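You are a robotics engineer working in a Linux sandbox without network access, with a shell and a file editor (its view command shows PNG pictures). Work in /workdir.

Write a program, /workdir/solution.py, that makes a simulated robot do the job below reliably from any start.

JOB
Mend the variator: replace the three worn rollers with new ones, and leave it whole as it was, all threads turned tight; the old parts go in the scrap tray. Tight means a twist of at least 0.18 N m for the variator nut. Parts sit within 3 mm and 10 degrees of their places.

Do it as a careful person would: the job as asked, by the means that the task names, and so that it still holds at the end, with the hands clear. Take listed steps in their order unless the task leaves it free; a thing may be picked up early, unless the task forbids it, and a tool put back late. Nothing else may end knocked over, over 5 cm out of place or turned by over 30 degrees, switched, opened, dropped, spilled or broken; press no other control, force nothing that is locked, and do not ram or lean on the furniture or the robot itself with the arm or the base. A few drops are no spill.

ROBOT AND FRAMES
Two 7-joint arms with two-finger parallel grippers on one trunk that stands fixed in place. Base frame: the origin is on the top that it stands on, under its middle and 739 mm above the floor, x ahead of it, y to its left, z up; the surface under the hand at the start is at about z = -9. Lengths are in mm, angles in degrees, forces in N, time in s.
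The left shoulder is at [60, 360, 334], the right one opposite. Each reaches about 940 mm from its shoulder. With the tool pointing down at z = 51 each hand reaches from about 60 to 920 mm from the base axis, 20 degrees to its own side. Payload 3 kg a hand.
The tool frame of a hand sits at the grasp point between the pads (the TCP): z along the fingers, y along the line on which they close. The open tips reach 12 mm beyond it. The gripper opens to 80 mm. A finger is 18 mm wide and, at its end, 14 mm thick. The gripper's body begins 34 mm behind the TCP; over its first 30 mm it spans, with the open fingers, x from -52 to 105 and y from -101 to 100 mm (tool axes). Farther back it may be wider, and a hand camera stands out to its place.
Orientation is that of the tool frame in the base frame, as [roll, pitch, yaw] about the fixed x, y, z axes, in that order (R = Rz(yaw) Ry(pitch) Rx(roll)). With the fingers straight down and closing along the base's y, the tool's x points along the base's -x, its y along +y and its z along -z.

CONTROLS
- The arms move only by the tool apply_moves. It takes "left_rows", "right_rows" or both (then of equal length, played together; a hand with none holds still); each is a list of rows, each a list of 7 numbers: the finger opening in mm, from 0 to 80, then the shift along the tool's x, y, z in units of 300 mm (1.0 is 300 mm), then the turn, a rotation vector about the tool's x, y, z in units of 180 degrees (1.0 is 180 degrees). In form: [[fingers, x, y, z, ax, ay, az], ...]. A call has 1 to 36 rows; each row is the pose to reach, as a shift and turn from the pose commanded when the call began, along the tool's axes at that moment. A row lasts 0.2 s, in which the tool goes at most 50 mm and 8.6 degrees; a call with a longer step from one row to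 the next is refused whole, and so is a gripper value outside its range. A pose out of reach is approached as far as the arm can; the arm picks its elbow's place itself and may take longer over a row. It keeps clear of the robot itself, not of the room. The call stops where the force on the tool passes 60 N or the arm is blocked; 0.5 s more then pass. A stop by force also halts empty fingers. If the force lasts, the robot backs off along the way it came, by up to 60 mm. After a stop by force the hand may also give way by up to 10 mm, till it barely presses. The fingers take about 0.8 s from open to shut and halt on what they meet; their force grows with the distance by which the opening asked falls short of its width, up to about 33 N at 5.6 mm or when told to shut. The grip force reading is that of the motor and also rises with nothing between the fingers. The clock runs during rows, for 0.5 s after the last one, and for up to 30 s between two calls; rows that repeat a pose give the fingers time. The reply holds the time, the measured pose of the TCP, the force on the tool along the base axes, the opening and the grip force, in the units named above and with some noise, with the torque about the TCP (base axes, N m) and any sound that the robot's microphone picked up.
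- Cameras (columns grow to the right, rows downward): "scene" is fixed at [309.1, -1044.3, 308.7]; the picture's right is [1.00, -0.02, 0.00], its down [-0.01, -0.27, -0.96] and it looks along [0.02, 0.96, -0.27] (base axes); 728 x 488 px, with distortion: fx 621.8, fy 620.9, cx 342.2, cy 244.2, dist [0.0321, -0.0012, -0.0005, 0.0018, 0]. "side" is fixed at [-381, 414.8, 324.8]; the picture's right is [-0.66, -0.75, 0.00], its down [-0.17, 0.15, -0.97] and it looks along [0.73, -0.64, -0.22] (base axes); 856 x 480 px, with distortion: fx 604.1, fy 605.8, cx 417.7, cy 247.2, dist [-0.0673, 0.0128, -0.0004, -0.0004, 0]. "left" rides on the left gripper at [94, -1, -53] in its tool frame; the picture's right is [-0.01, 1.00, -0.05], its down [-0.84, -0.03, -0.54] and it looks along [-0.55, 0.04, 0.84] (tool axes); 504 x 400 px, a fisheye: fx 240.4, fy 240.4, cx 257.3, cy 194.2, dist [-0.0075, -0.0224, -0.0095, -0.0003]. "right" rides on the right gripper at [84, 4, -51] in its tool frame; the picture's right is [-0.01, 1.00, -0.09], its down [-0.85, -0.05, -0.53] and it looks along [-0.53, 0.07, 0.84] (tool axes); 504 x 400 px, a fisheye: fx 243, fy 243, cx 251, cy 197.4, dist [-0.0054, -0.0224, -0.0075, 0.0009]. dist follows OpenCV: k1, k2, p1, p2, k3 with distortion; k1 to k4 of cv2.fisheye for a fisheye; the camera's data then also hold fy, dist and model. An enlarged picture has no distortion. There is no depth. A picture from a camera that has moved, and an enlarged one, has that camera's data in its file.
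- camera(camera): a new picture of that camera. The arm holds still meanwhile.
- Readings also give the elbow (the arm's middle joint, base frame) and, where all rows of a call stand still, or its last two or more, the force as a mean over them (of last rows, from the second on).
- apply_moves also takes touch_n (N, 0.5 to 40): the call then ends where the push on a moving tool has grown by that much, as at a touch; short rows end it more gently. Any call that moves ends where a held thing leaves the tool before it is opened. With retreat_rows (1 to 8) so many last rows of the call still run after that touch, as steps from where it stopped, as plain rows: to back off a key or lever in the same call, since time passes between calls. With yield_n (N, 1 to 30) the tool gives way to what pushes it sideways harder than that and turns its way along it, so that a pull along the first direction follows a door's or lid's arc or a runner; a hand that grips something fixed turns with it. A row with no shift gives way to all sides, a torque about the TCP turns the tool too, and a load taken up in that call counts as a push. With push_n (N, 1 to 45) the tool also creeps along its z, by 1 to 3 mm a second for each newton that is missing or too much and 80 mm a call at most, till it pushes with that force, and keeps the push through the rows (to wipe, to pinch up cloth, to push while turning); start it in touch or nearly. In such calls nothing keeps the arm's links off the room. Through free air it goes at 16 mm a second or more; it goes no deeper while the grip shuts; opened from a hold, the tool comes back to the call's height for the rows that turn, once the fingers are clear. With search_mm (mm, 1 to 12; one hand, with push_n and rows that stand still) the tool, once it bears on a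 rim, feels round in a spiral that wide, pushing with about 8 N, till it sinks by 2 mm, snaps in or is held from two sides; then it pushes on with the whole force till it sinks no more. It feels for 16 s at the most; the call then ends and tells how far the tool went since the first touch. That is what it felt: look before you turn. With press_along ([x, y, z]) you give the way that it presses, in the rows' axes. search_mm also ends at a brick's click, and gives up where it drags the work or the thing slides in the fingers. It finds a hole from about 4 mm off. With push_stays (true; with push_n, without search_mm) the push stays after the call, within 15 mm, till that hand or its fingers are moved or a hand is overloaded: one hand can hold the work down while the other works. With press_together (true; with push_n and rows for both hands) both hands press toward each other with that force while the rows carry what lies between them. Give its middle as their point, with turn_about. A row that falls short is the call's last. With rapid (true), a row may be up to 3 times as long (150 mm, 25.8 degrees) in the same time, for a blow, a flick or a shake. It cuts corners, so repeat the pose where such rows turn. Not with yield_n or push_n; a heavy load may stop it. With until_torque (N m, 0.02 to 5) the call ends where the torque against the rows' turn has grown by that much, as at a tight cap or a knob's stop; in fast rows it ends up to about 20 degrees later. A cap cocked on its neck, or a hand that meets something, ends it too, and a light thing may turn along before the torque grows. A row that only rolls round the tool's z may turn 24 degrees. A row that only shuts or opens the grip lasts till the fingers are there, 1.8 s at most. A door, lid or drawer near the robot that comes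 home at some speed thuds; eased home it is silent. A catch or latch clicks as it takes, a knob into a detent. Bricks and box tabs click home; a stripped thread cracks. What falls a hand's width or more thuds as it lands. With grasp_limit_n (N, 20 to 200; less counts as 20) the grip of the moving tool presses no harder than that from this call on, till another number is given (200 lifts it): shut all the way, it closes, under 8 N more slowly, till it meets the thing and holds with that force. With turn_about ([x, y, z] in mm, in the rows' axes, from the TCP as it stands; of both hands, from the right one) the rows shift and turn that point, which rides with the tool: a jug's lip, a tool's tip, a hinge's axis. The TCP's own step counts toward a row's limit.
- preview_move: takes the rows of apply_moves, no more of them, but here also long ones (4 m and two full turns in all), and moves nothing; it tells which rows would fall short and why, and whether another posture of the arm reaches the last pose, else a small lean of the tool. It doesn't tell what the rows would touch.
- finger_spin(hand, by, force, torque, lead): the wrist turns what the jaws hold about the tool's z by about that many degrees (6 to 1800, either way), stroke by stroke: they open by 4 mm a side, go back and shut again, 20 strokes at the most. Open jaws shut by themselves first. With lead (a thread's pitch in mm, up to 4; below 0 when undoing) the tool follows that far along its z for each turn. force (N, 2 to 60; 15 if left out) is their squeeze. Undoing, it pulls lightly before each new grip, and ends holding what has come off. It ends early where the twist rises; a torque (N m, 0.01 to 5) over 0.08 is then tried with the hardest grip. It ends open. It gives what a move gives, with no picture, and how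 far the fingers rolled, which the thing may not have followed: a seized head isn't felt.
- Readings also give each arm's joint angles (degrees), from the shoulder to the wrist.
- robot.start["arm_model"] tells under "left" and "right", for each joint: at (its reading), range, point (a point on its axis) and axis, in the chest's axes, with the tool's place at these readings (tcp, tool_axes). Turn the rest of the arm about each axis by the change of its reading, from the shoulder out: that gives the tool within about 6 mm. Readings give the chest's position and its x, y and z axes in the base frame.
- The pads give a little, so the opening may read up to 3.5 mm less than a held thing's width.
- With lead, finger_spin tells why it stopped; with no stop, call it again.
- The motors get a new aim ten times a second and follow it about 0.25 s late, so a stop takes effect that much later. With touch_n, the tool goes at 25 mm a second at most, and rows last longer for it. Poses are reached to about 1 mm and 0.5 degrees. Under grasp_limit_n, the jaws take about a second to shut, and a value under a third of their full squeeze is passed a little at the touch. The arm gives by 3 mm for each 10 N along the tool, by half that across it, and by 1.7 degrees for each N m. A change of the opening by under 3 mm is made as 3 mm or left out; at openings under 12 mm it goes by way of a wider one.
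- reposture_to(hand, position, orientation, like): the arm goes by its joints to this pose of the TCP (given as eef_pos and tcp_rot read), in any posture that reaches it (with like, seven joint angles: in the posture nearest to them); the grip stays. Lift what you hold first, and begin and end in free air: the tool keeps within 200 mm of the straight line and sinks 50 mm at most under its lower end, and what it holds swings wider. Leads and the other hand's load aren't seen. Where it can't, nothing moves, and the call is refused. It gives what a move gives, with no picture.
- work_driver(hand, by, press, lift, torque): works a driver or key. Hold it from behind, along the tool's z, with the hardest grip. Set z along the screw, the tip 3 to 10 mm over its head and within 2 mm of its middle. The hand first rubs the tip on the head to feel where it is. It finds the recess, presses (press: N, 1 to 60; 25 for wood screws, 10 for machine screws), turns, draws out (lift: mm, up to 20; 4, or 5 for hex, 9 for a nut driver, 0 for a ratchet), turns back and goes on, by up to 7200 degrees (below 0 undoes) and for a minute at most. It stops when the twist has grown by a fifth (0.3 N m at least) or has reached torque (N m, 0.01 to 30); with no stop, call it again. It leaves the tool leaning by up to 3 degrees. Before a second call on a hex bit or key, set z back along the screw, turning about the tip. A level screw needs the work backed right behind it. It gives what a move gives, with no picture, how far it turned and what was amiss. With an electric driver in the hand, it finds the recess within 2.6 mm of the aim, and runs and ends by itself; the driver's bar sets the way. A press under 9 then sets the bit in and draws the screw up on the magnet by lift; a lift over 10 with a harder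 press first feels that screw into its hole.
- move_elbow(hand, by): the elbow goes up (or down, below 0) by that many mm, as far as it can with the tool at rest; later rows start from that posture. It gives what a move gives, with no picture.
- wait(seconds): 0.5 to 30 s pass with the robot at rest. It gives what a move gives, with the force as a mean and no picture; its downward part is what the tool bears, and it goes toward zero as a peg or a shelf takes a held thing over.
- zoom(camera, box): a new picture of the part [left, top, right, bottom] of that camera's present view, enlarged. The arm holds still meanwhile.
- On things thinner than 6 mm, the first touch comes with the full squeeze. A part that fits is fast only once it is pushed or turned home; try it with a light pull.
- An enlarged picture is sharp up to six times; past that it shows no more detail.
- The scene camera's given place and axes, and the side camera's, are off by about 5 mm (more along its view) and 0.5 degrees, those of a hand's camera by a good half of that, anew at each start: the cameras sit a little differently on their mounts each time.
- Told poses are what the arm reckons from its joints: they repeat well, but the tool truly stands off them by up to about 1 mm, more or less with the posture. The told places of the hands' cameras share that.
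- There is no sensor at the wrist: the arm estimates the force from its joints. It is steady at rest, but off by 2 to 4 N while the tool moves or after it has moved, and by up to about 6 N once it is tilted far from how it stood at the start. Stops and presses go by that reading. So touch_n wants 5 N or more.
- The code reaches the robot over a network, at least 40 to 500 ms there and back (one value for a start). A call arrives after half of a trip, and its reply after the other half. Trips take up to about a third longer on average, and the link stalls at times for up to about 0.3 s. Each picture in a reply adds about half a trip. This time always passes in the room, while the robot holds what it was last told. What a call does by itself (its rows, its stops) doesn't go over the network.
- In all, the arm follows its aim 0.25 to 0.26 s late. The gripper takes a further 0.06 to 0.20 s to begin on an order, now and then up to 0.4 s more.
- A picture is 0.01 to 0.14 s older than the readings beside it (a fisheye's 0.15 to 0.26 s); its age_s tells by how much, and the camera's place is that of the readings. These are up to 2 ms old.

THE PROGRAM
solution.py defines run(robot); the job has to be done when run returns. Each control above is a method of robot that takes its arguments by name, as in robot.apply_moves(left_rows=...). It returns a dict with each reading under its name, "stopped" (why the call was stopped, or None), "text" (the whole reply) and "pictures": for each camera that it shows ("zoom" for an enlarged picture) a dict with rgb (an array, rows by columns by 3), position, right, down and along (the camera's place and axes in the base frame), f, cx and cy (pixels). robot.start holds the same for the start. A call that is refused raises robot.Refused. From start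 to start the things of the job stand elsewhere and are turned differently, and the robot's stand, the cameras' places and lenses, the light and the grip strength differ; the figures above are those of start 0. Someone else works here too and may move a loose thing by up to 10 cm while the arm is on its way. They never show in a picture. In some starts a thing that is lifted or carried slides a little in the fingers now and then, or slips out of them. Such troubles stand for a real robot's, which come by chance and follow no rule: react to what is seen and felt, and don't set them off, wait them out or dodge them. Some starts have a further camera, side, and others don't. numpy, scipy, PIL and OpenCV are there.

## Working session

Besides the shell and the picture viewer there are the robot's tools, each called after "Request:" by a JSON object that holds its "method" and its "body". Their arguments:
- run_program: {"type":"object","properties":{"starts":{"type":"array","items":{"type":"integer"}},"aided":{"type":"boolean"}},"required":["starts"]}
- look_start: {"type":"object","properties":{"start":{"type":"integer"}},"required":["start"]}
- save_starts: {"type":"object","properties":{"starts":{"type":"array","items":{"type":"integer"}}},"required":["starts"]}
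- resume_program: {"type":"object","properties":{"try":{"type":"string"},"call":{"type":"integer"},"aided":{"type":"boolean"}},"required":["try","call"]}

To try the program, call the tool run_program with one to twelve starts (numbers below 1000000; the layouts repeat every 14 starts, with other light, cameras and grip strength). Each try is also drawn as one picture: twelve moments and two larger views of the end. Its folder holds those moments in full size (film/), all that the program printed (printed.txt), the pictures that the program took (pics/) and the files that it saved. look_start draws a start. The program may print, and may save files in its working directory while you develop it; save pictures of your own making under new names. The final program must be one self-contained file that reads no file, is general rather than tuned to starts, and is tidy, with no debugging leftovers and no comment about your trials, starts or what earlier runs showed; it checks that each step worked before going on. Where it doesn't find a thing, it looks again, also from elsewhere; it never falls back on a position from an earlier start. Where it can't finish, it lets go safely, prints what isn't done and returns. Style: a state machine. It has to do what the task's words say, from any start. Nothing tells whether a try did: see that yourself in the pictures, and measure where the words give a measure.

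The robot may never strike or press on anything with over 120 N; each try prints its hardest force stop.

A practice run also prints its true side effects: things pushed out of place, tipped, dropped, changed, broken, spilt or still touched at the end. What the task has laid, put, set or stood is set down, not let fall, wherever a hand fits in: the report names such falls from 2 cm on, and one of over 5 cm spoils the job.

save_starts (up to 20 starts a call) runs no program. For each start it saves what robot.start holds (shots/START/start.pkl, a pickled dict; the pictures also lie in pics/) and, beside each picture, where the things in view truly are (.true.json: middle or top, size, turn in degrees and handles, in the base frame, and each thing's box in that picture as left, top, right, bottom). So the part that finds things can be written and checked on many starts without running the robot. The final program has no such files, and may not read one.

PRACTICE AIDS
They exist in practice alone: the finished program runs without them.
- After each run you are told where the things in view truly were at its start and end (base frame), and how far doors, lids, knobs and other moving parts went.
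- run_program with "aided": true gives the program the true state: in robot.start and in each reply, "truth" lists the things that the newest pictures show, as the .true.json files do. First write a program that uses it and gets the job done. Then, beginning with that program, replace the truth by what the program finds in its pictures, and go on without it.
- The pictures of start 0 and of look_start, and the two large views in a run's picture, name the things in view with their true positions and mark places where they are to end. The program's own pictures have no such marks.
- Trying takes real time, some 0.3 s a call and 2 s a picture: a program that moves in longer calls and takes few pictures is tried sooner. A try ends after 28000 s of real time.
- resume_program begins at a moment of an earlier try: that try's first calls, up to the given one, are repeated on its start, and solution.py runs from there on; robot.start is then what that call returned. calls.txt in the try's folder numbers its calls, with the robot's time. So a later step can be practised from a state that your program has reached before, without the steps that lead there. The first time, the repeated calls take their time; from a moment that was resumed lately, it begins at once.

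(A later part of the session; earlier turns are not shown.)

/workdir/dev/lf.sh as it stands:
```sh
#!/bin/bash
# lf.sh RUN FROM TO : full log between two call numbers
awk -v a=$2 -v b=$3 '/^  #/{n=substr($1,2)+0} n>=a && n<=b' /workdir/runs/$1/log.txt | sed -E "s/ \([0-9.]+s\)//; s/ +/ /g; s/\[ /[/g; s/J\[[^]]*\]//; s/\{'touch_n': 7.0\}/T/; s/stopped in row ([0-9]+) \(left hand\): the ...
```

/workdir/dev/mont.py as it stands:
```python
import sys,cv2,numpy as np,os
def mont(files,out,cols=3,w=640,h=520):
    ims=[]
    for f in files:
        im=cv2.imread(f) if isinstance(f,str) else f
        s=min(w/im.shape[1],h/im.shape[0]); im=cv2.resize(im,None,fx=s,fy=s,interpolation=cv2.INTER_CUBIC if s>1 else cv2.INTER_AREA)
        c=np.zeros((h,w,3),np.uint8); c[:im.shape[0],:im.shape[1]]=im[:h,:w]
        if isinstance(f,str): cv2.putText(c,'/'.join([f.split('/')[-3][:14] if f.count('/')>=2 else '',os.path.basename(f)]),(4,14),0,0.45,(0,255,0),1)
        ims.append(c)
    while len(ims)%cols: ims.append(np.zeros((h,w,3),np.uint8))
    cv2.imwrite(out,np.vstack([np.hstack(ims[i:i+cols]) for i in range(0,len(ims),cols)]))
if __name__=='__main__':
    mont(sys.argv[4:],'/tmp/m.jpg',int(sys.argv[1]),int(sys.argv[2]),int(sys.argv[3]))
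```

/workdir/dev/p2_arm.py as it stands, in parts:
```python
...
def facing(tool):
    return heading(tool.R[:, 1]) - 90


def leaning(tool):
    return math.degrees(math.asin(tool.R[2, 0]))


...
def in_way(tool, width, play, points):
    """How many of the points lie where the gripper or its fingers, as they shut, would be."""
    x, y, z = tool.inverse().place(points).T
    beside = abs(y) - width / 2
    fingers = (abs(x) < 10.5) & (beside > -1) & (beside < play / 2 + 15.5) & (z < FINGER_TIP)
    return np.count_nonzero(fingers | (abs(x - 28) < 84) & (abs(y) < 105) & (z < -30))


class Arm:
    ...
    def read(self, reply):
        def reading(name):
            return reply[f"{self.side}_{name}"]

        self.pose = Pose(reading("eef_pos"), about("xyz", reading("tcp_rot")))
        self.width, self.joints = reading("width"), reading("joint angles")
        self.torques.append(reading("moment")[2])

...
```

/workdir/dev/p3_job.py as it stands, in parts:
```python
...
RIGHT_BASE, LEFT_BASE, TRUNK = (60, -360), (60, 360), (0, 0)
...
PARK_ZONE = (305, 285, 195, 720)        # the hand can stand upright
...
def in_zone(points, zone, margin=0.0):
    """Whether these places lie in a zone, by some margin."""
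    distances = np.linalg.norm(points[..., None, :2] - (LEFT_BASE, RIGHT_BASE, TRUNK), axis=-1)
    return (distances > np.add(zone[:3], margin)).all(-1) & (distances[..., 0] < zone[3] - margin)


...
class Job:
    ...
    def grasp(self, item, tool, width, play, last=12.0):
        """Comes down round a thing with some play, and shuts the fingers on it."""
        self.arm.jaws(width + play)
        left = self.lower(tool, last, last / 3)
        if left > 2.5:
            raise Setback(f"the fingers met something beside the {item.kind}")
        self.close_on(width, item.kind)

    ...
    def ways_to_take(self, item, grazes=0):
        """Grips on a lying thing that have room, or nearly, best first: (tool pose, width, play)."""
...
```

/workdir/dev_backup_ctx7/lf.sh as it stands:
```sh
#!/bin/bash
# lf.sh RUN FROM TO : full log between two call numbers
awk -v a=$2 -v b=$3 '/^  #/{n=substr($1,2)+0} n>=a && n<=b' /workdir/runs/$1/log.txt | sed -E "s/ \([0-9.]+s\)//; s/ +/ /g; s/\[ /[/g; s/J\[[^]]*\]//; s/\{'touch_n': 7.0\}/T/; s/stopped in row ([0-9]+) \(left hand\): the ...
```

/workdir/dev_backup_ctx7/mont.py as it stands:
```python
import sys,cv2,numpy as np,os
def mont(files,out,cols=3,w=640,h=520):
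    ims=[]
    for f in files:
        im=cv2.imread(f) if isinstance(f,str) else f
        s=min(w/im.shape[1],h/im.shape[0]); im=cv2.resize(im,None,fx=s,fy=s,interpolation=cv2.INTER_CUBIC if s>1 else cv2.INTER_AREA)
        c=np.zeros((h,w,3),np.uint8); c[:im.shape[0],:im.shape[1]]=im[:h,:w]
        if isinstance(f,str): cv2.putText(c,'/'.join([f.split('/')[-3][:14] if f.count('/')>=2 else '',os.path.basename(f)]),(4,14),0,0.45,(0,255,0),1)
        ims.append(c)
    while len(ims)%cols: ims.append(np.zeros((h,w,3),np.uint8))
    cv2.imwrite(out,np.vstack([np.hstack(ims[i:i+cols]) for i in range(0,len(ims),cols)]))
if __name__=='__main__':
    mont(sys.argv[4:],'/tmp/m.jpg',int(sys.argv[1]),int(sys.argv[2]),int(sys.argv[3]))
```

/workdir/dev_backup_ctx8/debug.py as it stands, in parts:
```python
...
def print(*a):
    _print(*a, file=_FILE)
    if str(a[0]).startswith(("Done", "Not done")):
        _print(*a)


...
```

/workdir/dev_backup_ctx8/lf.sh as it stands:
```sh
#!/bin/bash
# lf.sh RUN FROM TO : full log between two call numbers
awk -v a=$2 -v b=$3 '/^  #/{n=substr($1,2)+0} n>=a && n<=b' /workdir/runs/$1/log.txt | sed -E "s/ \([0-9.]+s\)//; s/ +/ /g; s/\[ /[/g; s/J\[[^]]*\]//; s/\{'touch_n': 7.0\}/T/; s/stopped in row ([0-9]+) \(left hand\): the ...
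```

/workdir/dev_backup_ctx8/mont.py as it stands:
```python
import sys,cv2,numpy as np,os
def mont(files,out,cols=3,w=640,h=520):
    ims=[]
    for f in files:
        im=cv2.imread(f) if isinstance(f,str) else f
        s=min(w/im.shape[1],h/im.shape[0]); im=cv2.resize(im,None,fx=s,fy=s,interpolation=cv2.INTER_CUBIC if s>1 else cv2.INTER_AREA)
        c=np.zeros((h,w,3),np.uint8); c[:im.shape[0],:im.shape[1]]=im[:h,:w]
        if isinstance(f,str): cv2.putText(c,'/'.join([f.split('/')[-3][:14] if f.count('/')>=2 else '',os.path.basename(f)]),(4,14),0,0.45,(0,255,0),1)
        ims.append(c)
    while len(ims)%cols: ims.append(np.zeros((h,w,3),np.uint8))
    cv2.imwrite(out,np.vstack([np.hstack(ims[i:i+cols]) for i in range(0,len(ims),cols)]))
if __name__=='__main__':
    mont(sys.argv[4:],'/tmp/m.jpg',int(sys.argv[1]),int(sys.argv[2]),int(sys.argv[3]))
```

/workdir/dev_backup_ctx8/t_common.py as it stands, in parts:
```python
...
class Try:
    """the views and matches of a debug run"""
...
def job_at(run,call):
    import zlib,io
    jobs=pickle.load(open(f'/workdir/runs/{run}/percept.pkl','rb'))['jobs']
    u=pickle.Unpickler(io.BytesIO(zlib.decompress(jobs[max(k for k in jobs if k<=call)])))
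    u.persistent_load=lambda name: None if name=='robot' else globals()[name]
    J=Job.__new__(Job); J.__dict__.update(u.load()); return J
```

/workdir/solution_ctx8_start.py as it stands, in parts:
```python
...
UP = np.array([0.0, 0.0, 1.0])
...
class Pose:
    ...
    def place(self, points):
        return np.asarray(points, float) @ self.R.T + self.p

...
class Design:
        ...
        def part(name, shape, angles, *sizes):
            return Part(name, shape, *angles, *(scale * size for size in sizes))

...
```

```bash
cd /workdir && dev/lf.sh 035_start137 138 148 160; cat > /tmp/t1.py <<'E'
exec(open('/workdir/dev/t_common.py').read())
J=job_at('035_start137',364)
print(J.variator.p, J.bench.board.p, J.bench.board.yaw, J.design.board)
for it in J.lying: print(it.kind, it.pose.p, it.yaw)
g=[i for i in J.lying if i.kind=='gear'][0]
for w in J.ways_to_take(g): print(w[0].p, facing(w[0]), leaning(w[0]), w[1:])
for lean in (0,25):
  for yaw in (g.yaw, g.yaw+40,g.yaw+90):
    t=g.part.grasp(g.pose,yaw,lean); wrist=t.place(-200*UP)
    tall = J.bench.points[::4, ::4][J.bench.tall[::4, ::4]] + UP * 80
    print(lean,yaw,wrist,in_zone(wrist,PARK_ZONE,-10),in_way(t,0,0,tall), np.linalg.norm(wrist[None,:2]-(LEFT_BASE,RIGHT_BASE,TRUNK),axis=-1))
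E
python3 /tmp/t1.py
```

```text
 #138 a3 [259.8 -75. 73.3] y-58.8 l0.1 w45.2 F[-0.4 -0.3 0. ] Mz0.17  T 
 #139 a2 [259.8 -75.1 73.4] y-58.8 l-0.0 w36.2 F[-0.7 -0.2 0.1] Mz0.17  
 #140 a8 [259.4 -75. 107.8] y-58.8 l0.1 w36.2 F[-0.1 1.6 -1.3] Mz-0.08  
LAY_DOWN
 #142 a15 [170.1 68.3 47.9] y20.0 l0.3 w36.2 F[-2.7 -0.7 0.7] Mz0.01  
 #143 a3 [169.4 67.7 31.9] y19.9 l-0.1 w36.2 F[-2.3 -0.9 0. ] Mz-0.02  
 #144 a19 [169.2 67.2 7.4] y20.0 l-0.1 w36.2 F[-1.6 -0.3 1.8] Mz0.09  T STOP19
 #145 a2 [169.4 67.5 7.3] y20.0 l-0.1 w45.4 F[-1.8 0. 0.3] Mz0.03  
 #146 a5 [169.2 67.8 62.3] y20.0 l-0.1 w45.4 F[-1.5 0.2 0.3] Mz0.04  
 #147 v21 m21 lying<lay_down 0.79 at [170.1 67.7 -4.6] off [0.4 0.4 0.1] yaw -7.5 tilt 0.3
TAKE_OFF
[259.82 -75.32  -4.76] [298.08 162.7   -4.76] 95.32699728397778 [204.6  213.25   8.55]
nut [247.04  79.12   3.79] -70.0
washer [324.44 102.15   3.79] -25.0
gear [170.25  67.68  -4.76] 20.0
[169.56  67.43  10.97] 19.963758323756394 25.0 (np.float64(37.07774364209358), 8)
[169.58  67.99  10.97] -25.036241676243606 25.0 (np.float64(37.07774364209358), 8)
[166.42  70.9   12.63] -220.0362416762436 0.0 (np.float64(37.07774364209358), 8)
[170.25  67.68   8.31] -130.0362416762436 0.0 (np.float64(37.07774364209358), 8)
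[169.94  67.01  15.29] 64.9637583237564 24.999999999999996 (np.float64(37.07774364209358), 8)
0 20.0 [170.25  67.68 208.31] False 0 [312.42 441.66 183.21]
0 60.0 [170.25  67.68 208.31] False 7 [312.42 441.66 183.21]
0 110.0 [170.25  67.68 208.31] False 0 [312.42 441.66 183.21]
25 20.0 [249.    96.29 192.23] True 0 [324.45 493.88 266.97]
25 60.0 [205.71 143.59 192.23] False 0 [260.89 524.25 250.87]
25 110.0 [141.64 146.43 192.23] False 0 [228.64 512.97 203.73]
```

```bash
cd /workdir && dev/lf.sh 035_start137 534 730 130 | grep -v " T $" | head -190
```

```text
 #536 a2 [170. 67. 10.8] y20.2 l25.5 w36.1 F[-2.5 -0.2 1.1] Mz0.2  
 #537 a7 [169.9 67.2 40.9] y20.2 l25.5 w36.1 F[-1.3 -1.2 -1.7] Mz0.02  
LAY_DOWN
 #539 a9 [169.6 67.5 130.7] y20.2 l25.4 w0.0 F[0.6 -1.5 -0.8] Mz-0.04  stopped in row 5 (left hand): the held thing left the tool;
LAY_DOWN: the left arm was held up
RECOVER
 #540 a2 [169.7 67.3 130.6] y20.2 l25.5 w0.0 F[0.6 -1.4 -1.2] Mz-0.05  
The gear was dropped.
 #541 a2 [169.7 67.3 130.6] y20.2 l25.5 w6.0 F[0.5 -1.4 -1. ] Mz-0.05  
 #543 a2 [169.7 67.3 130.6] y20.2 l25.5 w6.0 F[0.7 -1.3 -0.9] Mz-0.06  
RUMMAGE
 #544 a2 [169.7 67.3 130.6] y20.2 l25.5 w80.0 F[0.6 -1.4 -1.2] Mz-0.04  
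 #546 a9 [260.2 -75. 130.5] y-0.1 l-0.0 w80.0 F[-1.3 0. -0.7] Mz-0.02  
 #547 v74 m90 variator<visit_shaft 0.78 at [259.7 -75.3 -4.3] off [-0.1 -0. 0.4] yaw -85.9 tilt 0.1
 #549 a17 [259.6 -75.2 130.1] y-110.4 l0.1 w80.0 F[-1.3 -0.1 -0.4] Mz0.09  
 #550 v75 m91 variator<visit_shaft 0.74 at [259.5 -75.3 -4.9] off [-0.4 0. -0.1] yaw -86.1 tilt 0.1
 #552 a17 [260.1 -75.5 130. ] y139.7 l0.1 w80.0 F[-1.6 -1.6 -1.6] Mz-0.03  
 #553 v76 m92 variator<visit_shaft 0.78 at [259.6 -74.9 -5. ] off [0. 0.4 -0.2] yaw -86.1 tilt 0.1
 #554 v77 m93 on_shaft<rummage 0.05 at [257.8 -72.8 61. ] off [-1.8 2.2 -0. ] yaw -89.6 tilt 0.0
 on shaft gear 3.74
HUNT
 #555 a2 [260.1 -75.5 130. ] y139.7 l0.1 w80.0 F[-1.6 -1.6 -1.9] Mz-0.04  
 #557 a5 [299.2 -75.2 190.3] y139.7 l0.1 w80.0 F[-1.9 0.2 -1.1] Mz0.03  
 #558 l repos0 [359.4 -88.6 378.9] y0.2 l32.9 w80.0 F[-1.2 0. -0.8] Mz0.09  
 #560 a3 [361.1 -88.2 379.7] y0.1 l32.9 w80.0 F[-1. 0.4 -1. ] Mz0.1  
 #562 v79 m94 glimpse<hunt 0.12 at [208.8 245.6 3.8] off [10.4 4.5 -0. ] yaw 1.8 tilt 0.0
 #563 v80 m95 glimpse<hunt 0.10 at [406.4 70.5 3.8] off [11.5 -11.2 0. ] yaw 3.3 tilt 0.0
 #564 v81 m96 glimpse<hunt 0.08 at [356. 202.6 3.8] off [9.2 -5.2 -0. ] yaw 5.4 tilt 0.0
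 #565 v82 m97 glimpse<hunt 0.09 at [389.1 261.8 3.8] off [9. 9.6 0. ] yaw 1.3 tilt 0.0
 #566 v83 m98 glimpse<hunt 0.12 at [-116.4 0.6 -4.8] off [18.9 -3.2 -0. ] yaw 2.8 tilt 0.0
 #567 v84 m99 glimpse<hunt 0.13 at [-102.7 253.5 -4.8] off [-19.3 -9.9 0. ] yaw 2.7 tilt 0.0
 #568 v85 m100 glimpse<hunt 0.10 at [494.3 -80.3 -4.8] off [-4.5 8.6 -0. ] yaw 4.9 tilt 0.0
 #569 v86 m101 glimpse<hunt 0.15 at [508.5 235.7 -4.8] off [2.3 5.7 -0. ] yaw -0.6 tilt 0.0
 #570 v87 m102 glimpse<hunt 0.13 at [547.5 -18.5 -4.8] off [-6.9 -7.5 -0. ] yaw -4.7 tilt 0.0
 #571 v88 m103 glimpse<hunt 0.09 at [-94.9 -263.6 -4.8] off [-11.5 3.2 0. ] yaw -8.7 tilt 0.0
 #572 v89 m104 glimpse<hunt 0.12 at [607.5 70.9 -4.8] off [-6.2 -18.2 -0. ] yaw -8.8 tilt 0.0
 #573 v90 m105 glimpse<hunt 0.18 at [634.8 76.8 -4.8] off [17.4 17.4 -0. ] yaw 5.0 tilt 0.0
 #574 v91 m106 glimpse<hunt 0.12 at [636.1 -61.1 -4.8] off [18.7 -13. 0. ] yaw 1.0 tilt 0.0
 #575 v92 m107 glimpse<hunt 0.10 at [-97.8 -344.5 -4.8] off [-3.3 18.8 0. ] yaw -2.6 tilt 0.0
 #576 v93 m108 glimpse<hunt 0.11 at [309.2 -412.1 -4.8] off [-4.2 14.1 -0. ] yaw -7.0 tilt 0.0
 #577 v94 m109 glimpse<hunt 0.12 at [-112.8 -414.3 -4.8] off [-10.9 -17.7 -0. ] yaw -5.2 tilt 0.0
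 #578 v95 m110 glimpse<hunt 0.13 at [407.3 -416.9 -4.8] off [12.4 9.4 0. ] yaw -0.4 tilt 0.0
 #579 v96 m111 glimpse<hunt 0.16 at [-238.2 -359.6 -4.8] off [4.6 -3.7 0. ] yaw 2.0 tilt 0.0
 #581 a10 [375.9 90.3 339.7] y-30.1 l33.3 w80.0 F[-1.5 -0.7 1.1] Mz0.15  
 #583 v98 m112 glimpse<hunt 0.07 at [349. 218. 3.8] off [2.3 6.5 -0. ] yaw 4.5 tilt 0.0
 #584 v99 m113 glimpse<hunt 0.09 at [389.5 265.1 3.8] off [9.4 12.9 0. ] yaw -0.2 tilt 0.0
 #585 v100 m114 glimpse<hunt 0.09 at [489.1 136.8 -4.8] off [-6. 7. -0.] yaw -0.7 tilt 0.0
 #586 v101 m115 glimpse<hunt 0.16 at [498.9 202.7 -4.8] off [-3.6 -5.1 0. ] yaw 1.0 tilt 0.0
 #587 v102 m116 glimpse<hunt 0.10 at [-151.1 -74.9 -4.8] off [10.1 6.6 -0. ] yaw 4.5 tilt 0.0
 #588 v103 m117 glimpse<hunt 0.13 at [541.9 143.2 -4.8] off [-12.5 13.4 0. ] yaw -2.7 tilt 0.0
 #589 v104 m118 glimpse<hunt 0.19 at [-213.7 96.2 -4.8] off [6.8 -7.7 0. ] yaw -6.5 tilt 0.0
 #590 v105 m119 glimpse<hunt 0.12 at [542.1 -46.1 -4.8] off [-12.3 -1.7 -0. ] yaw -3.0 tilt 0.0
 #591 v106 m120 glimpse<hunt 0.14 at [-70.2 -251.9 -4.8] off [5.8 3.8 -0. ] yaw -3.3 tilt 0.0
 #592 v107 m121 glimpse<hunt 0.09 at [-233.2 -99.5 -4.8] off [-20. 15.3 0. ] yaw 6.4 tilt 0.0
 #593 v108 m122 glimpse<hunt 0.11 at [-224.4 -167. -4.8] off [-15. -7.7 0. ] yaw 1.7 tilt 0.0
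 #594 v109 m123 glimpse<hunt 0.15 at [608.9 13.5 -4.8] off [-4.8 -16.3 -0. ] yaw -0.7 tilt 0.0
 #595 v110 m124 glimpse<hunt 0.16 at [636.2 6.4 -4.8] off [18.8 10. -0. ] yaw 4.3 tilt 0.0
 #596 v111 m125 glimpse<hunt 0.16 at [-194.4 -218.7 -4.8] off [3.9 -0.1 -0. ] yaw 0.4 tilt 0.0
 #597 v112 m126 glimpse<hunt 0.18 at [325.8 -444.4 -4.8] off [16.2 -14.5 0. ] yaw -3.8 tilt 0.0
 #598 v113 m127 glimpse<hunt 0.16 at [363.9 -444.7 -4.8] off [-1.4 -11. 0. ] yaw 3.7 tilt 0.0
 #599 v114 m128 glimpse<hunt 0.11 at [-244.6 -287.4 -4.8] off [-1.8 -9.4 0. ] yaw 2.6 tilt 0.0
 #600 v115 m129 glimpse<hunt 0.02 at [-119.4 -475. -4.8] off [-10.1 -19. 0. ] yaw -4.4 tilt 0.0
 #602 a15 [369. -235.4 287.9] y-10.2 l32.7 w80.0 F[-1.2 0.2 0. ] Mz0.25  
 #604 v117 m130 glimpse<hunt 0.72 at [166.7 74.2 -4.8] off [-2.1 14.7 0. ] yaw -6.5 tilt 0.0
FETCH
 #606 a20 [164.5 75.1 63. ] y-39.0 l25.3 w80.0 F[-1.1 -0.7 0.8] Mz0.2  
 #607 a1 [166.4 74. 60.6] y-39.0 l25.2 w80.0 F[-0.8 -1.4 0.5] Mz0.14  
 #608 a2 [166.4 74.2 60.5] y-38.9 l24.9 w45.0 F[-0.4 -1. 0.1] Mz0.15  
 #609 v118 m131 lying<fetch 0.70 at [167.8 72.8 -5.4] off [1.1 -1.4 -0.6] yaw -6.5 tilt 0.2
 #610 a2 [166.4 74.2 60.5] y-38.9 l24.9 w45.0 F[-0.2 -1.3 0.2] Mz0.16  
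 #611 a3 [167.2 73.9 33. ] y-38.9 l24.9 w45.0 F[0. -1.1 0.2] Mz0.18  
 #615 a2 [167.8 73.6 11.3] y-39.3 l25.3 w36.1 F[-0.2 -1.1 1.1] Mz0.15  
 #616 a7 [167.5 73.8 41.3] y-39.3 l25.3 w36.1 F[-0.5 0.1 0.7] Mz0.11  
LAY_DOWN
 #618 a9 [300.5 74. 190.5] y-39.3 l25.3 w35.8 F[-1.6 0.1 -1. ] Mz0.13  
 #619 l repos0 [306.4 -160.3 190.1] y-70.1 l25.2 w35.8 F[-2.1 -1.1 0. ] Mz-0.08  
 #621 a8 [306.3 -241.4 51.2] y-70.1 l25.2 w35.8 F[-1.8 0.3 -0.6] Mz0.11  
 #622 a3 [307.2 -241.9 35.9] y-69.6 l25.1 w35.4 F[-2.2 0.2 -0.5] Mz0.1  
 #623 a20 [306.1 -241.9 11.5] y-69.9 l25.4 w35.4 F[-2.3 0.4 0.7] Mz0.04  T STOP20
 #624 a2 [306.1 -241.9 11.4] y-69.9 l25.4 w44.4 F[-1.8 0.5 0.3] Mz0.06  
 #625 a5 [306. -241.6 66.3] y-69.9 l25.4 w44.4 F[-1.2 0.6 0.2] Mz0.08  
 #626 v119 m132 lying<lay_down 0.74 at [305.9 -241. -5.7] off [0.3 1.4 -0.9] yaw -43.9 tilt 0.2
FETCH
 #628 a8 [306.1 -159.4 189.8] y-69.9 l25.3 w44.4 F[-0.6 -0.5 0.2] Mz0.07  
 #629 l repos0 [305.2 -159.6 190.4] y73.5 l25.0 w44.4 F[-0.9 -0.9 -1.8] Mz-0.08  
 #631 a8 [306.5 -242. 60.1] y73.5 l25.0 w44.4 F[-1.2 -0.8 -1. ] Mz0.1  
 #632 a2 [306.6 -241.9 60.3] y73.5 l25.0 w44.4 F[-1.5 -0.8 -1.2] Mz0.12  
 #633 v120 m133 lying<fetch 0.78 at [306. -240. -5.2] off [0.2 0.7 -0.4] yaw -43.9 tilt 0.3
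 #634 a2 [306.6 -241.9 60.3] y73.5 l25.0 w44.4 F[-1. -0.7 -1.3] Mz0.1  
 #635 a3 [306. -240.8 33.5] y73.4 l25.0 w44.4 F[-2.4 -0.7 -0.5] Mz0.02  
 #639 a2 [306. -240.1 11.4] y73.5 l25.4 w35.4 F[-1.7 -0.6 -0.6] Mz0.08  
 #640 a7 [306.3 -240.6 41.6] y73.4 l25.4 w35.4 F[-1.3 -1.2 -2.6] Mz-0.04  
LAY_DOWN
 #642 a8 [306.1 -160.5 189.9] y73.6 l25.3 w35.4 F[-0.2 -0.9 -0.8] Mz-0.07  
 #643 reposture_to REFUSED it found no way there; nothing moved
 #644 l repos0 [305.9 -160. 189.7] y-109.8 l0.1 w35.4 F[-0.1 -0.4 -1.4] Mz-0.19  
 #645 l repos0 [305.8 -160.1 189.4] y-70.1 l25.1 w35.4 F[-1.2 1.2 -2.9] Mz-0.05  
 #647 a8 [306.1 -242. 52. ] y-69.6 l25.2 w35.0 F[-0.9 -1.4 0.5] Mz0.01  
 #648 a3 [306.1 -242.2 35.6] y-70.2 l25.6 w35.0 F[-1.2 -0.2 0.4] Mz0.07  
 #649 a19 [306.1 -241.8 12.6] y-70.1 l25.4 w35.0 F[-0.2 -0.1 0.2] Mz0.11  T STOP19
 #650 a2 [306. -241.8 12.5] y-70.1 l25.4 w44.2 F[-0.5 0.2 -0.2] Mz0.1  
 #651 a5 [306. -242.1 67.3] y-70.1 l25.4 w44.2 F[-0.6 -0.6 -0.1] Mz-0.02  
 #652 v121 m134 lying<lay_down 0.74 at [306.1 -242.1 -5.6] off [0. -0.3 -0.8] yaw 171.1 tilt 0.1
FETCH
 #654 a8 [306.2 -159.5 190.1] y-70.1 l25.4 w44.2 F[-1.5 -0.9 0. ] Mz0.11  
 #655 l repos0 [305.6 -160.1 189.6] y63.8 l25.1 w44.2 F[-2.1 -1.7 -2.3] Mz-0.09  
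 #657 a8 [305. -242. 61.3] y63.7 l25.0 w44.2 F[-1.1 -0.8 0.8] Mz-0.04  
 #658 a2 [305. -242. 61.5] y63.7 l25.0 w44.2 F[-1.2 -0.9 0.8] Mz-0.03  
 #659 v122 m135 lying<fetch 0.81 at [306.3 -240.9 -5.1] off [0.3 0.9 -0.3] yaw 171.2 tilt 0.2
 #660 a2 [305. -242. 61.5] y63.7 l25.0 w44.2 F[-1.2 -0.8 1. ] Mz-0.04  
 #661 a3 [307.2 -243. 36.5] y63.6 l25.2 w44.2 F[-1.9 -1.6 7.1] Mz-0.08  
 #662 a8 [307.5 -242.9 37.1] y63.7 l25.0 w44.2 F[-0.4 -0.8 2.7] Mz-0.11  T STOP5
FETCH: the fingers met something beside the gear
RECOVER
 #663 a2 [307.4 -242.9 37.3] y63.7 l25.0 w44.2 F[-0.3 -0.9 2.1] Mz-0.08  
 #665 a17 [307.5 -242.6 128.9] y63.2 l25.0 w44.2 F[-2. -0.7 -1.7] Mz-0.03  
FETCH
 #667 a6 [307. -160.5 190.5] y63.4 l24.7 w44.2 F[-1.4 -1. -0.8] Mz-0.01  
 #668 l repos0 [306.8 -160.2 189.8] y108.6 l24.9 w44.2 F[-0.9 0. -1.5] Mz0.01  
 #670 a8 [306.6 -241.4 61. ] y108.7 l25.1 w44.2 F[-1. -0.4 -0.9] Mz-0.06  
 #671 a2 [306.6 -241.4 61.2] y108.7 l25.1 w44.2 F[-1. -0.2 -0.7] Mz-0.06  
 #672 v123 m136 lying<fetch 0.76 at [305.9 -240.8 -5.4] off [-0.4 0.2 -0.6] yaw 171.2 tilt 0.4
 #673 a2 [306.6 -241.4 61.1] y108.7 l25.1 w44.2 F[-1.1 -0.5 -0.8] Mz-0.06  
 #674 a3 [306.7 -241.6 32.8] y108.7 l25.0 w44.2 F[-1.3 0. -1.5] Mz-0.08  
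 #678 a2 [306.2 -241. 11.1] y108.8 l24.7 w35.3 F[-2.9 -1.6 -0.6] Mz-0.08  
 #679 a7 [306.4 -241.2 41.1] y108.8 l24.7 w35.3 F[-0.8 -1.9 -1.8] Mz0.04  
LAY_DOWN
 #681 a8 [305.1 -160.3 189.3] y108.8 l24.7 w35.3 F[-1.4 1.1 -1.5] Mz-0.15  
 #682 l repos0 [305.3 -160. 190.2] y-70.1 l25.0 w35.3 F[0. -0.9 -0.8] Mz0.15  
 #684 a8 [305.9 -242.3 50.7] y-70.2 l24.8 w35.3 F[-0.9 -0.7 0.2] Mz0.15  
 #685 a3 [306. -241.7 35.1] y-69.7 l24.8 w35.3 F[0. -0.8 1.1] Mz0.11  
 #686 a19 [306.3 -242.8 11.1] y-69.7 l24.4 w35.3 F[-0.7 0.2 1.6] Mz0.02  T STOP19
 #687 a2 [306. -241.9 11.1] y-69.9 l24.5 w44.3 F[-0.6 -0.3 0.2] Mz0.08  
 #688 a5 [306.3 -242.3 66.7] y-69.9 l24.4 w44.3 F[0. -0.4 0.6] Mz0.14  
 #689 v124 m137 lying<lay_down 0.73 at [306.6 -244. -5.1] off [0.1 -1.1 -0.3] yaw -7.5 tilt 0.1
FETCH
 #691 a8 [306.1 -159.8 189.3] y-69.9 l24.4 w44.3 F[-0.9 0.5 0.3] Mz0.02  
 #692 l repos0 [307.2 -159.4 190. ] y65.1 l25.0 w44.3 F[-0.4 -1.7 -0.9] Mz-0.07  
 #694 a8 [307.1 -243.4 60.6] y64.9 l25.0 w44.3 F[-0.1 -1.6 -0.9] Mz-0.06  
 #695 a2 [307.3 -243.4 60.9] y64.9 l25.0 w44.3 F[-0.2 -1.6 -0.8] Mz-0.07  
 #696 v125 m138 lying<fetch 0.82 at [306.6 -242.7 -5.5] off [0. 1.2 -0.7] yaw -7.6 tilt 0.1
 #697 a2 [307.2 -243.4 60.8] y65.0 l25.0 w44.3 F[-0.3 -1.7 -0.8] Mz-0.07  
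 #698 a3 [308.7 -242. 36.4] y64.9 l25.2 w44.3 F[-1.3 -0.6 4.1] Mz0.06  
 #699 a8 [308.6 -242.3 36.6] y64.9 l25.4 w44.3 F[-0.2 -1.2 3. ] Mz0.03  T STOP4
FETCH: the fingers met something beside the gear
RECOVER
 #700 a2 [308.2 -241.1 36.9] y65.0 l25.0 w44.4 F[0. -1.2 2.5] Mz-0.08  
 #702 a17 [308.2 -241.7 128.8] y65.0 l24.9 w44.3 F[-1.5 -0.7 -1.2] Mz0.01  
FETCH
 #704 a6 [309.1 -159.9 190. ] y65.0 l25.0 w44.3 F[-1.5 -1.3 -0.8] Mz0.05  
 #705 l repos0 [306.5 -160.1 189.8] y110.0 l25.0 w44.3 F[-0.2 0.1 -0.8] Mz-0.14  
 #707 a8 [306.3 -242.9 60.9] y110.0 l25.0 w44.3 F[-0.5 -0.1 -0.5] Mz-0.07  
 #708 a2 [306.2 -242.9 61.1] y110.0 l25.0 w44.3 F[-0.8 -0.1 -0.3] Mz-0.06  
 #709 v126 m139 lying<fetch 0.66 at [305.8 -242.4 -5.6] off [-0.7 0.5 -0.9] yaw -7.6 tilt 0.4
 #710 a2 [306.2 -242.9 61.1] y110.0 l25.0 w44.3 F[-0.8 0. -0.5] Mz-0.06  
 #711 a3 [306.1 -243.8 33.3] y109.4 l25.2 w44.3 F[-1.2 -0.7 0.2] Mz-0.02  
 #715 a2 [306. -243.4 10.9] y110.0 l24.8 w35.4 F[-0.7 -0.8 -2.6] Mz-0.08  
 #716 a7 [306.4 -243.4 40.6] y110.0 l24.8 w35.4 F[-0.7 0.5 -1.9] Mz-0.19  
LAY_DOWN
 #717 preview: row 2, 3, 4, 5 (row 2: the arm would meet the other arm; short by 0.0 mm and 14.0 degrees; another
 #719 a8 [307.1 -159.6 189.6] y110.0 l24.6 w35.4 F[0.6 -1.1 -2.4] Mz-0.07  
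 #720 l repos0 [334.3 -162.1 173.4] y146.5 l24.5 w0.0 F[-1.5 -0.6 0.1] Mz-0.17  stopped (left hand): the held thing left the tool;
 #721 l repos0 [333.9 -161.9 173.2] y-107.1 l-0.2 w0.0 F[0.3 -0.5 -0.6] Mz-0.11  
 #722 l repos0 [305.9 -160. 189.7] y-69.6 l24.8 w0.0 F[-0.1 -0.6 -0.9] Mz0.1  
 #724 a8 [305.1 -240.8 51.2] y-70.3 l24.9 w0.0 F[0. 1.2 -0.3] Mz0.14  
 #725 a3 [305.4 -241. 34.9] y-70.3 l24.9 w0.0 F[-1.4 0.7 -0.4] Mz0.16  
 #726 a19 [305.7 -241.7 9.8] y-69.8 l24.9 w0.0 F[-0.4 0.7 0.6] Mz0.18  T STOP19
LAY_DOWN: the gear has slipped out of the fingers
RECOVER
 #727 a2 [305.8 -241.8 9.8] y-69.8 l24.9 w0.0 F[0.1 -0.1 0.1] Mz0.18  
The gear was dropped.
 #728 a2 [305.8 -241.8 9.8] y-69.8 l24.9 w6.0 F[0.1 0. 0.2] Mz0.18  
 #730 a20 [305.6 -241.4 124. ] y-69.8 l24.9 w6.0 F[-0.2 0.4 0.3] Mz0.16  
```

```bash
cd /workdir && dev/lf.sh 035_start137 730 860 130 | grep -v " T $" | grep -v "glimpse<hunt 0.[012]" | head -90; python3 - <<'E'
exec(open('/workdir/dev/t_common.py').read())
T=Try('035_start137')
for i,v in enumerate(T.views):
    if i>=126:
        g=[t for t in v['truth'] if 'gear' in str(t.get('name'))]
        if g: print(i,v['call'],{k:g[0][k] for k in g[0] if k in('name','middle','top','turn','tilt')})
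E
```

```text
 #730 a20 [305.6 -241.4 124. ] y-69.8 l24.9 w6.0 F[-0.2 0.4 0.3] Mz0.16  
 #731 a2 [305.8 -241.3 130.3] y-69.8 l24.9 w6.0 F[-0.2 0.7 0.4] Mz0.11  
RUMMAGE
 #732 a2 [306.2 -241.7 130.3] y-69.8 l24.9 w79.8 F[-1.2 1.1 0.1] Mz0.05  
 #734 a13 [258.8 -75.5 130.1] y-0.2 l0.1 w79.8 F[-0.3 -1. 0.2] Mz-0.06  
 #735 v127 m140 variator<visit_shaft 0.79 at [259.6 -75.3 -4.3] off [-0.1 -0.3 0.5] yaw -85.9 tilt 0.1
 #737 a17 [260.3 -74.6 130.7] y-110.6 l0.3 w79.8 F[-0.4 -0.5 -1.2] Mz-0.15  
 #738 v128 m141 variator<visit_shaft 0.76 at [259.2 -75.1 -4.7] off [-0.5 0.2 0.1] yaw -86.1 tilt 0.1
 #740 a17 [259.4 -75.1 130. ] y140.0 l0.3 w79.8 F[1.1 0. -0.7] Mz0.05  
 #741 v129 m142 variator<visit_shaft 0.79 at [259.4 -74.8 -5. ] off [0.2 0.4 -0.2] yaw -86.0 tilt 0.2
 #742 v130 m143 on_shaft<rummage 0.05 at [257.7 -72.8 61. ] off [-1.7 2. 0. ] yaw -84.1 tilt 0.0
 on shaft gear 3.54
FETCH
 #744 a20 [284.8 -162.6 130.3] y-79.2 l24.6 w79.8 F[-0.2 0.9 -0.1] Mz-0.07  
 #745 a5 [285.8 -166.5 60.6] y-72.1 l25.3 w79.8 F[-1.5 0. -0.5] Mz0.05  
 #746 a2 [285.7 -166.5 60.7] y-72.1 l25.2 w44.8 F[-1.6 -0.1 -0.5] Mz0.03  
 #747 v131 m144 lying<fetch 0.79 at [285.4 -165.6 -5. ] off [0.2 -0.5 -0.3] yaw 5.7 tilt 0.3
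 #748 a2 [285.7 -166.5 60.7] y-72.1 l25.2 w44.8 F[-1.8 0. -0.5] Mz0.05  
 #749 a3 [285.9 -167.6 32.5] y-71.7 l24.9 w44.8 F[-0.2 1.2 -0.4] Mz0.15  
 #753 a2 [285.2 -167.4 11.3] y-72.0 l25.0 w35.2 F[-1.3 0.1 -0.7] Mz0.1  
 #754 a7 [285. -167.8 41.3] y-72.0 l25.0 w35.2 F[-0.4 -1.2 -1.2] Mz0.04  
LAY_DOWN
 #756 a11 [306.4 -243.7 51.6] y-70.2 l25.2 w35.2 F[-0.6 0.5 0.8] Mz0.12  
 #757 a3 [305.8 -244.5 35.4] y-69.7 l24.6 w35.2 F[-1. 0.5 1. ] Mz0.05  
 #758 a19 [306.2 -244. 11.6] y-70.1 l25.0 w35.2 F[-1.6 1. 0.8] Mz0.08  T STOP19
 #759 a2 [305.4 -243.4 11.3] y-70.2 l25.4 w44.2 F[-1.5 0.5 0.4] Mz0.07  
 #760 a5 [305.8 -243. 66.6] y-70.2 l25.4 w44.2 F[-1.2 0.6 -0.7] Mz0.09  
 #761 v132 m145 lying<lay_down 0.78 at [304.8 -242.1 -5.2] off [-1.5 -0. -0.5] yaw 8.0 tilt 0.2
FETCH
 #763 a8 [305.2 -159.6 189.5] y-70.2 l25.4 w44.2 F[-1.5 -0.1 0.4] Mz-0.04  
 #764 l repos0 [304.8 -160. 189.9] y65.6 l24.9 w44.2 F[-2. -0.7 -0.1] Mz0.0  
 #766 a8 [303.8 -242.8 61.4] y65.5 l24.9 w44.2 F[-1.7 -0.4 0.7] Mz-0.01  
 #767 a2 [303.8 -242.8 61.6] y65.5 l24.9 w44.2 F[-1.8 -0.4 0.5] Mz-0.02  
 #768 v133 m146 lying<fetch 0.85 at [305.2 -241. -5.1] off [0.5 1. -0.4] yaw 8.0 tilt 0.3
 #769 a2 [303.8 -242.8 61.5] y65.5 l24.9 w44.2 F[-1.9 -0.1 0.4] Mz0.0  
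 #770 a3 [306.4 -243. 36.3] y65.5 l25.5 w44.3 F[-0.2 -1.1 7.5] Mz-0.07  
 #771 a8 [306.1 -243.3 36.7] y65.5 l25.6 w44.2 F[-1.3 -0.3 4.5] Mz0.03  T STOP5
FETCH: the fingers met something beside the gear
RECOVER
 #772 a2 [306.1 -242.9 37.5] y65.5 l25.2 w44.2 F[-1.6 -0.6 4.3] Mz0.02  
 #774 a17 [305.7 -242.5 128.5] y65.5 l25.0 w44.2 F[-1.3 0. -2.4] Mz-0.08  
FETCH
 #776 a6 [305.7 -159.9 190.3] y65.5 l25.1 w44.2 F[-2.5 -0.1 -2.6] Mz0.01  
 #777 l repos0 [305.5 -160.4 190. ] y110.6 l25.1 w44.2 F[-1.8 -0.5 -0.9] Mz-0.12  
 #779 a8 [304. -241.5 61. ] y110.3 l24.8 w44.2 F[-0.9 -0.7 -1.4] Mz-0.18  
 #780 a2 [304.2 -241.4 61.2] y110.4 l24.8 w44.2 F[-0.8 -1. -1.4] Mz-0.19  
 #781 v134 m147 lying<fetch 0.76 at [304.6 -241. -5.2] off [-0.6 0.2 -0.5] yaw 8.1 tilt 0.3
 #782 a2 [304.2 -241.4 61.2] y110.4 l24.8 w44.2 F[-0.9 -0.8 -1.5] Mz-0.18  
 #783 a3 [306.1 -241.5 32.5] y110.4 l24.8 w44.2 F[-1.2 -0.1 -1.5] Mz-0.06  
 #787 a2 [304.3 -242. 11.3] y110.8 l24.8 w35.4 F[-1.3 0.2 -0.7] Mz-0.03  
 #788 a7 [304.5 -241.9 40.7] y110.8 l24.7 w35.4 F[-0.1 -1.6 -0.5] Mz-0.22  
LAY_DOWN
 #789 preview: row 2, 3, 4, 5 (row 2: the arm would meet the other arm; short by 0.0 mm and 17.0 degrees; another
 #791 a8 [304.6 -160.2 190.8] y110.8 l24.7 w35.4 F[-1.9 -0.6 -2. ] Mz0.01  
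 #792 l repos0 [306.5 -159.9 189.9] y-70.2 l25.1 w35.4 F[-0.9 -1.7 -1. ] Mz0.09  
 #794 a8 [306.9 -241.1 51.6] y-69.7 l24.6 w35.4 F[0.3 1. 0.4] Mz0.08  
 #795 a3 [305.5 -241.3 35.2] y-70.2 l24.7 w35.4 F[-0.2 1.4 0. ] Mz0.13  
 #796 a19 [307.1 -241.8 11.3] y-70.2 l24.7 w35.3 F[-0.6 -0.2 0.8] Mz0.12  T STOP19
 #797 a2 [306.9 -241.3 11.1] y-69.7 l24.7 w44.3 F[-0.3 -0.9 0.4] Mz0.18  
 #798 a5 [307. -241.2 66.2] y-69.7 l24.7 w44.3 F[-0.1 0.3 0.6] Mz-0.05  
 #799 v135 m148 lying<lay_down 0.76 at [307.3 -242.5 -5.2] off [0.6 0.2 -0.5] yaw -172.3 tilt 0.3
FETCH
 #801 a8 [307.6 -160.2 190.2] y-69.7 l25.1 w44.3 F[-0.7 0.5 -0.1] Mz-0.06  
 #802 l repos0 [307.1 -160.2 190. ] y65.1 l25.1 w44.3 F[-0.6 -0.4 -0.4] Mz-0.04  
 #804 a8 [307.7 -242.5 61.1] y65.4 l24.9 w44.3 F[-1. -0.8 0.2] Mz0.02  
 #805 a2 [307.8 -242.5 61.3] y65.4 l24.9 w44.3 F[-0.7 -1. 0.1] Mz0.02  
 #806 v136 m149 lying<fetch 0.86 at [307.8 -241.3 -5.3] off [0.6 1.1 -0.5] yaw -172.3 tilt 0.2
 #807 a2 [307.8 -242.5 61.3] y65.4 l24.9 w44.3 F[-0.6 -0.9 -0.1] Mz0.01  
 #808 a3 [308. -243.3 36.1] y65.0 l25.3 w44.3 F[-1.5 0.4 5.7] Mz0.03  
 #809 a8 [307.3 -243.6 36.7] y65.0 l25.3 w44.3 F[-0.8 0.6 2.6] Mz-0.06  T STOP4
FETCH: the fingers met something beside the gear
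RECOVER
 #810 a2 [307.4 -243.3 37.5] y65.0 l24.8 w44.4 F[-0.8 -0.3 2.8] Mz-0.04  
 #812 a17 [307.4 -242.5 128.4] y65.0 l24.7 w44.3 F[0.1 0.5 -0.9] Mz-0.03  
FETCH
 #814 a6 [307.2 -159.5 190.1] y65.2 l24.9 w44.3 F[-1.5 0.7 -0.1] Mz0.1  
 #815 l repos0 [307.9 -159.8 189.8] y110.2 l24.8 w44.3 F[0.1 -0.1 -0.3] Mz-0.19  
 #817 a8 [308.1 -242.6 61.2] y110.3 l25.3 w44.3 F[-1.5 0.1 -0.5] Mz-0.02  
 #818 a2 [308. -242.6 61.4] y110.3 l25.3 w44.3 F[-1.3 -0.1 -0.2] Mz-0.08  
 #819 v137 m150 lying<fetch 0.75 at [307. -241.4 -5.5] off [-0.8 0.1 -0.7] yaw -172.2 tilt 0.4
 #820 a2 [308. -242.6 61.3] y110.3 l25.3 w44.3 F[-1.4 -0.3 0. ] Mz-0.07  
 #821 a3 [306.9 -242.5 33.1] y110.1 l24.9 w44.3 F[-0.4 0.2 -0.4] Mz-0.05  
 #825 a2 [307.3 -242.7 11.3] y110.2 l25.3 w35.4 F[-1.3 0.6 0.7] Mz-0.08  
 #826 a7 [307.6 -242.8 40.7] y110.2 l25.3 w35.4 F[-1.1 -0.2 -1.6] Mz-0.13  
LAY_DOWN
 #827 preview: row 2, 3, 4, 5 (row 2: the arm would meet the other arm; short by 0.0 mm and 19.0 degrees; another
 #829 a8 [307.2 -160. 190.8] y110.2 l25.2 w35.4 F[-0.8 -1.8 0.4] Mz-0.05  
 #830 l repos0 [305.5 -160. 189.6] y-70.2 l25.2 w35.4 F[-0.7 0.6 -1.3] Mz-0.02  
 #832 a8 [307. -241.3 51.6] y-69.7 l25.1 w35.4 F[-1.3 0.5 0.7] Mz-0.04  
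 #833 a3 [305.7 -240.4 35.7] y-70.2 l25.4 w35.4 F[-0.8 0.9 0.6] Mz0.05  
126 709 {'name': 'starter gear', 'tilt': 0}
127 735 {'name': 'starter gear', 'tilt': 180}
128 738 {'name': 'starter gear', 'tilt': 180}
129 741 {'name': 'starter gear', 'tilt': 180}
130 742 {'name': 'starter gear', 'tilt': 180}
131 747 {'name': 'starter gear', 'tilt': 180}
135 799 {'name': 'starter gear', 'tilt': 180}
136 806 {'name': 'starter gear', 'tilt': 180}
137 819 {'name': 'starter gear', 'tilt': 180}
138 837 {'name': 'starter gear', 'tilt': 180}
139 844 {'name': 'starter gear', 'tilt': 180}
```

```bash
cd /workdir && cat > /tmp/t2.py <<'E'
exec(open('/workdir/dev/t_common.py').read())
J=job_at('035_start137',364)
b=J.bench
im=np.zeros(b.tall.shape+(3,),np.uint8)
im[b.bare[0]]=(0,120,0); im[b.bare[1]]=(200,120,0); im[b.tall]=im[b.tall]//2+np.array((0,0,120),np.uint8)
im[in_zone(b.points,PARK_ZONE)]+=np.uint8(30)
print(b.points[0,0],b.points[0,-1],b.points[-1,0])
T=Try('035_start137')
wides=[i for i,v in enumerate(T.views) if v['picture'].get('model')]
print(wides[:6],[T.views[i]['call'] for i in wides[:6]])
w=cv2.imread(T.files[[i for i in wides if T.views[i]['call']<100][-1]])
w=cv2.resize(w,None,fx=1.9,fy=1.9)
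im=cv2.resize(im.transpose(1,0,2)[::-1,::-1],(760,760))
cv2.imwrite('/tmp/m.jpg',np.hstack([im,w]))
E
python3 /tmp/t2.py
```

```text
[-240.   -620.     -4.76] [ 800.   -620.     -4.76] [-240.    420.     -4.76]
[0, 11, 27, 29, 31, 32] [5, 52, 184, 201, 218, 229]
```

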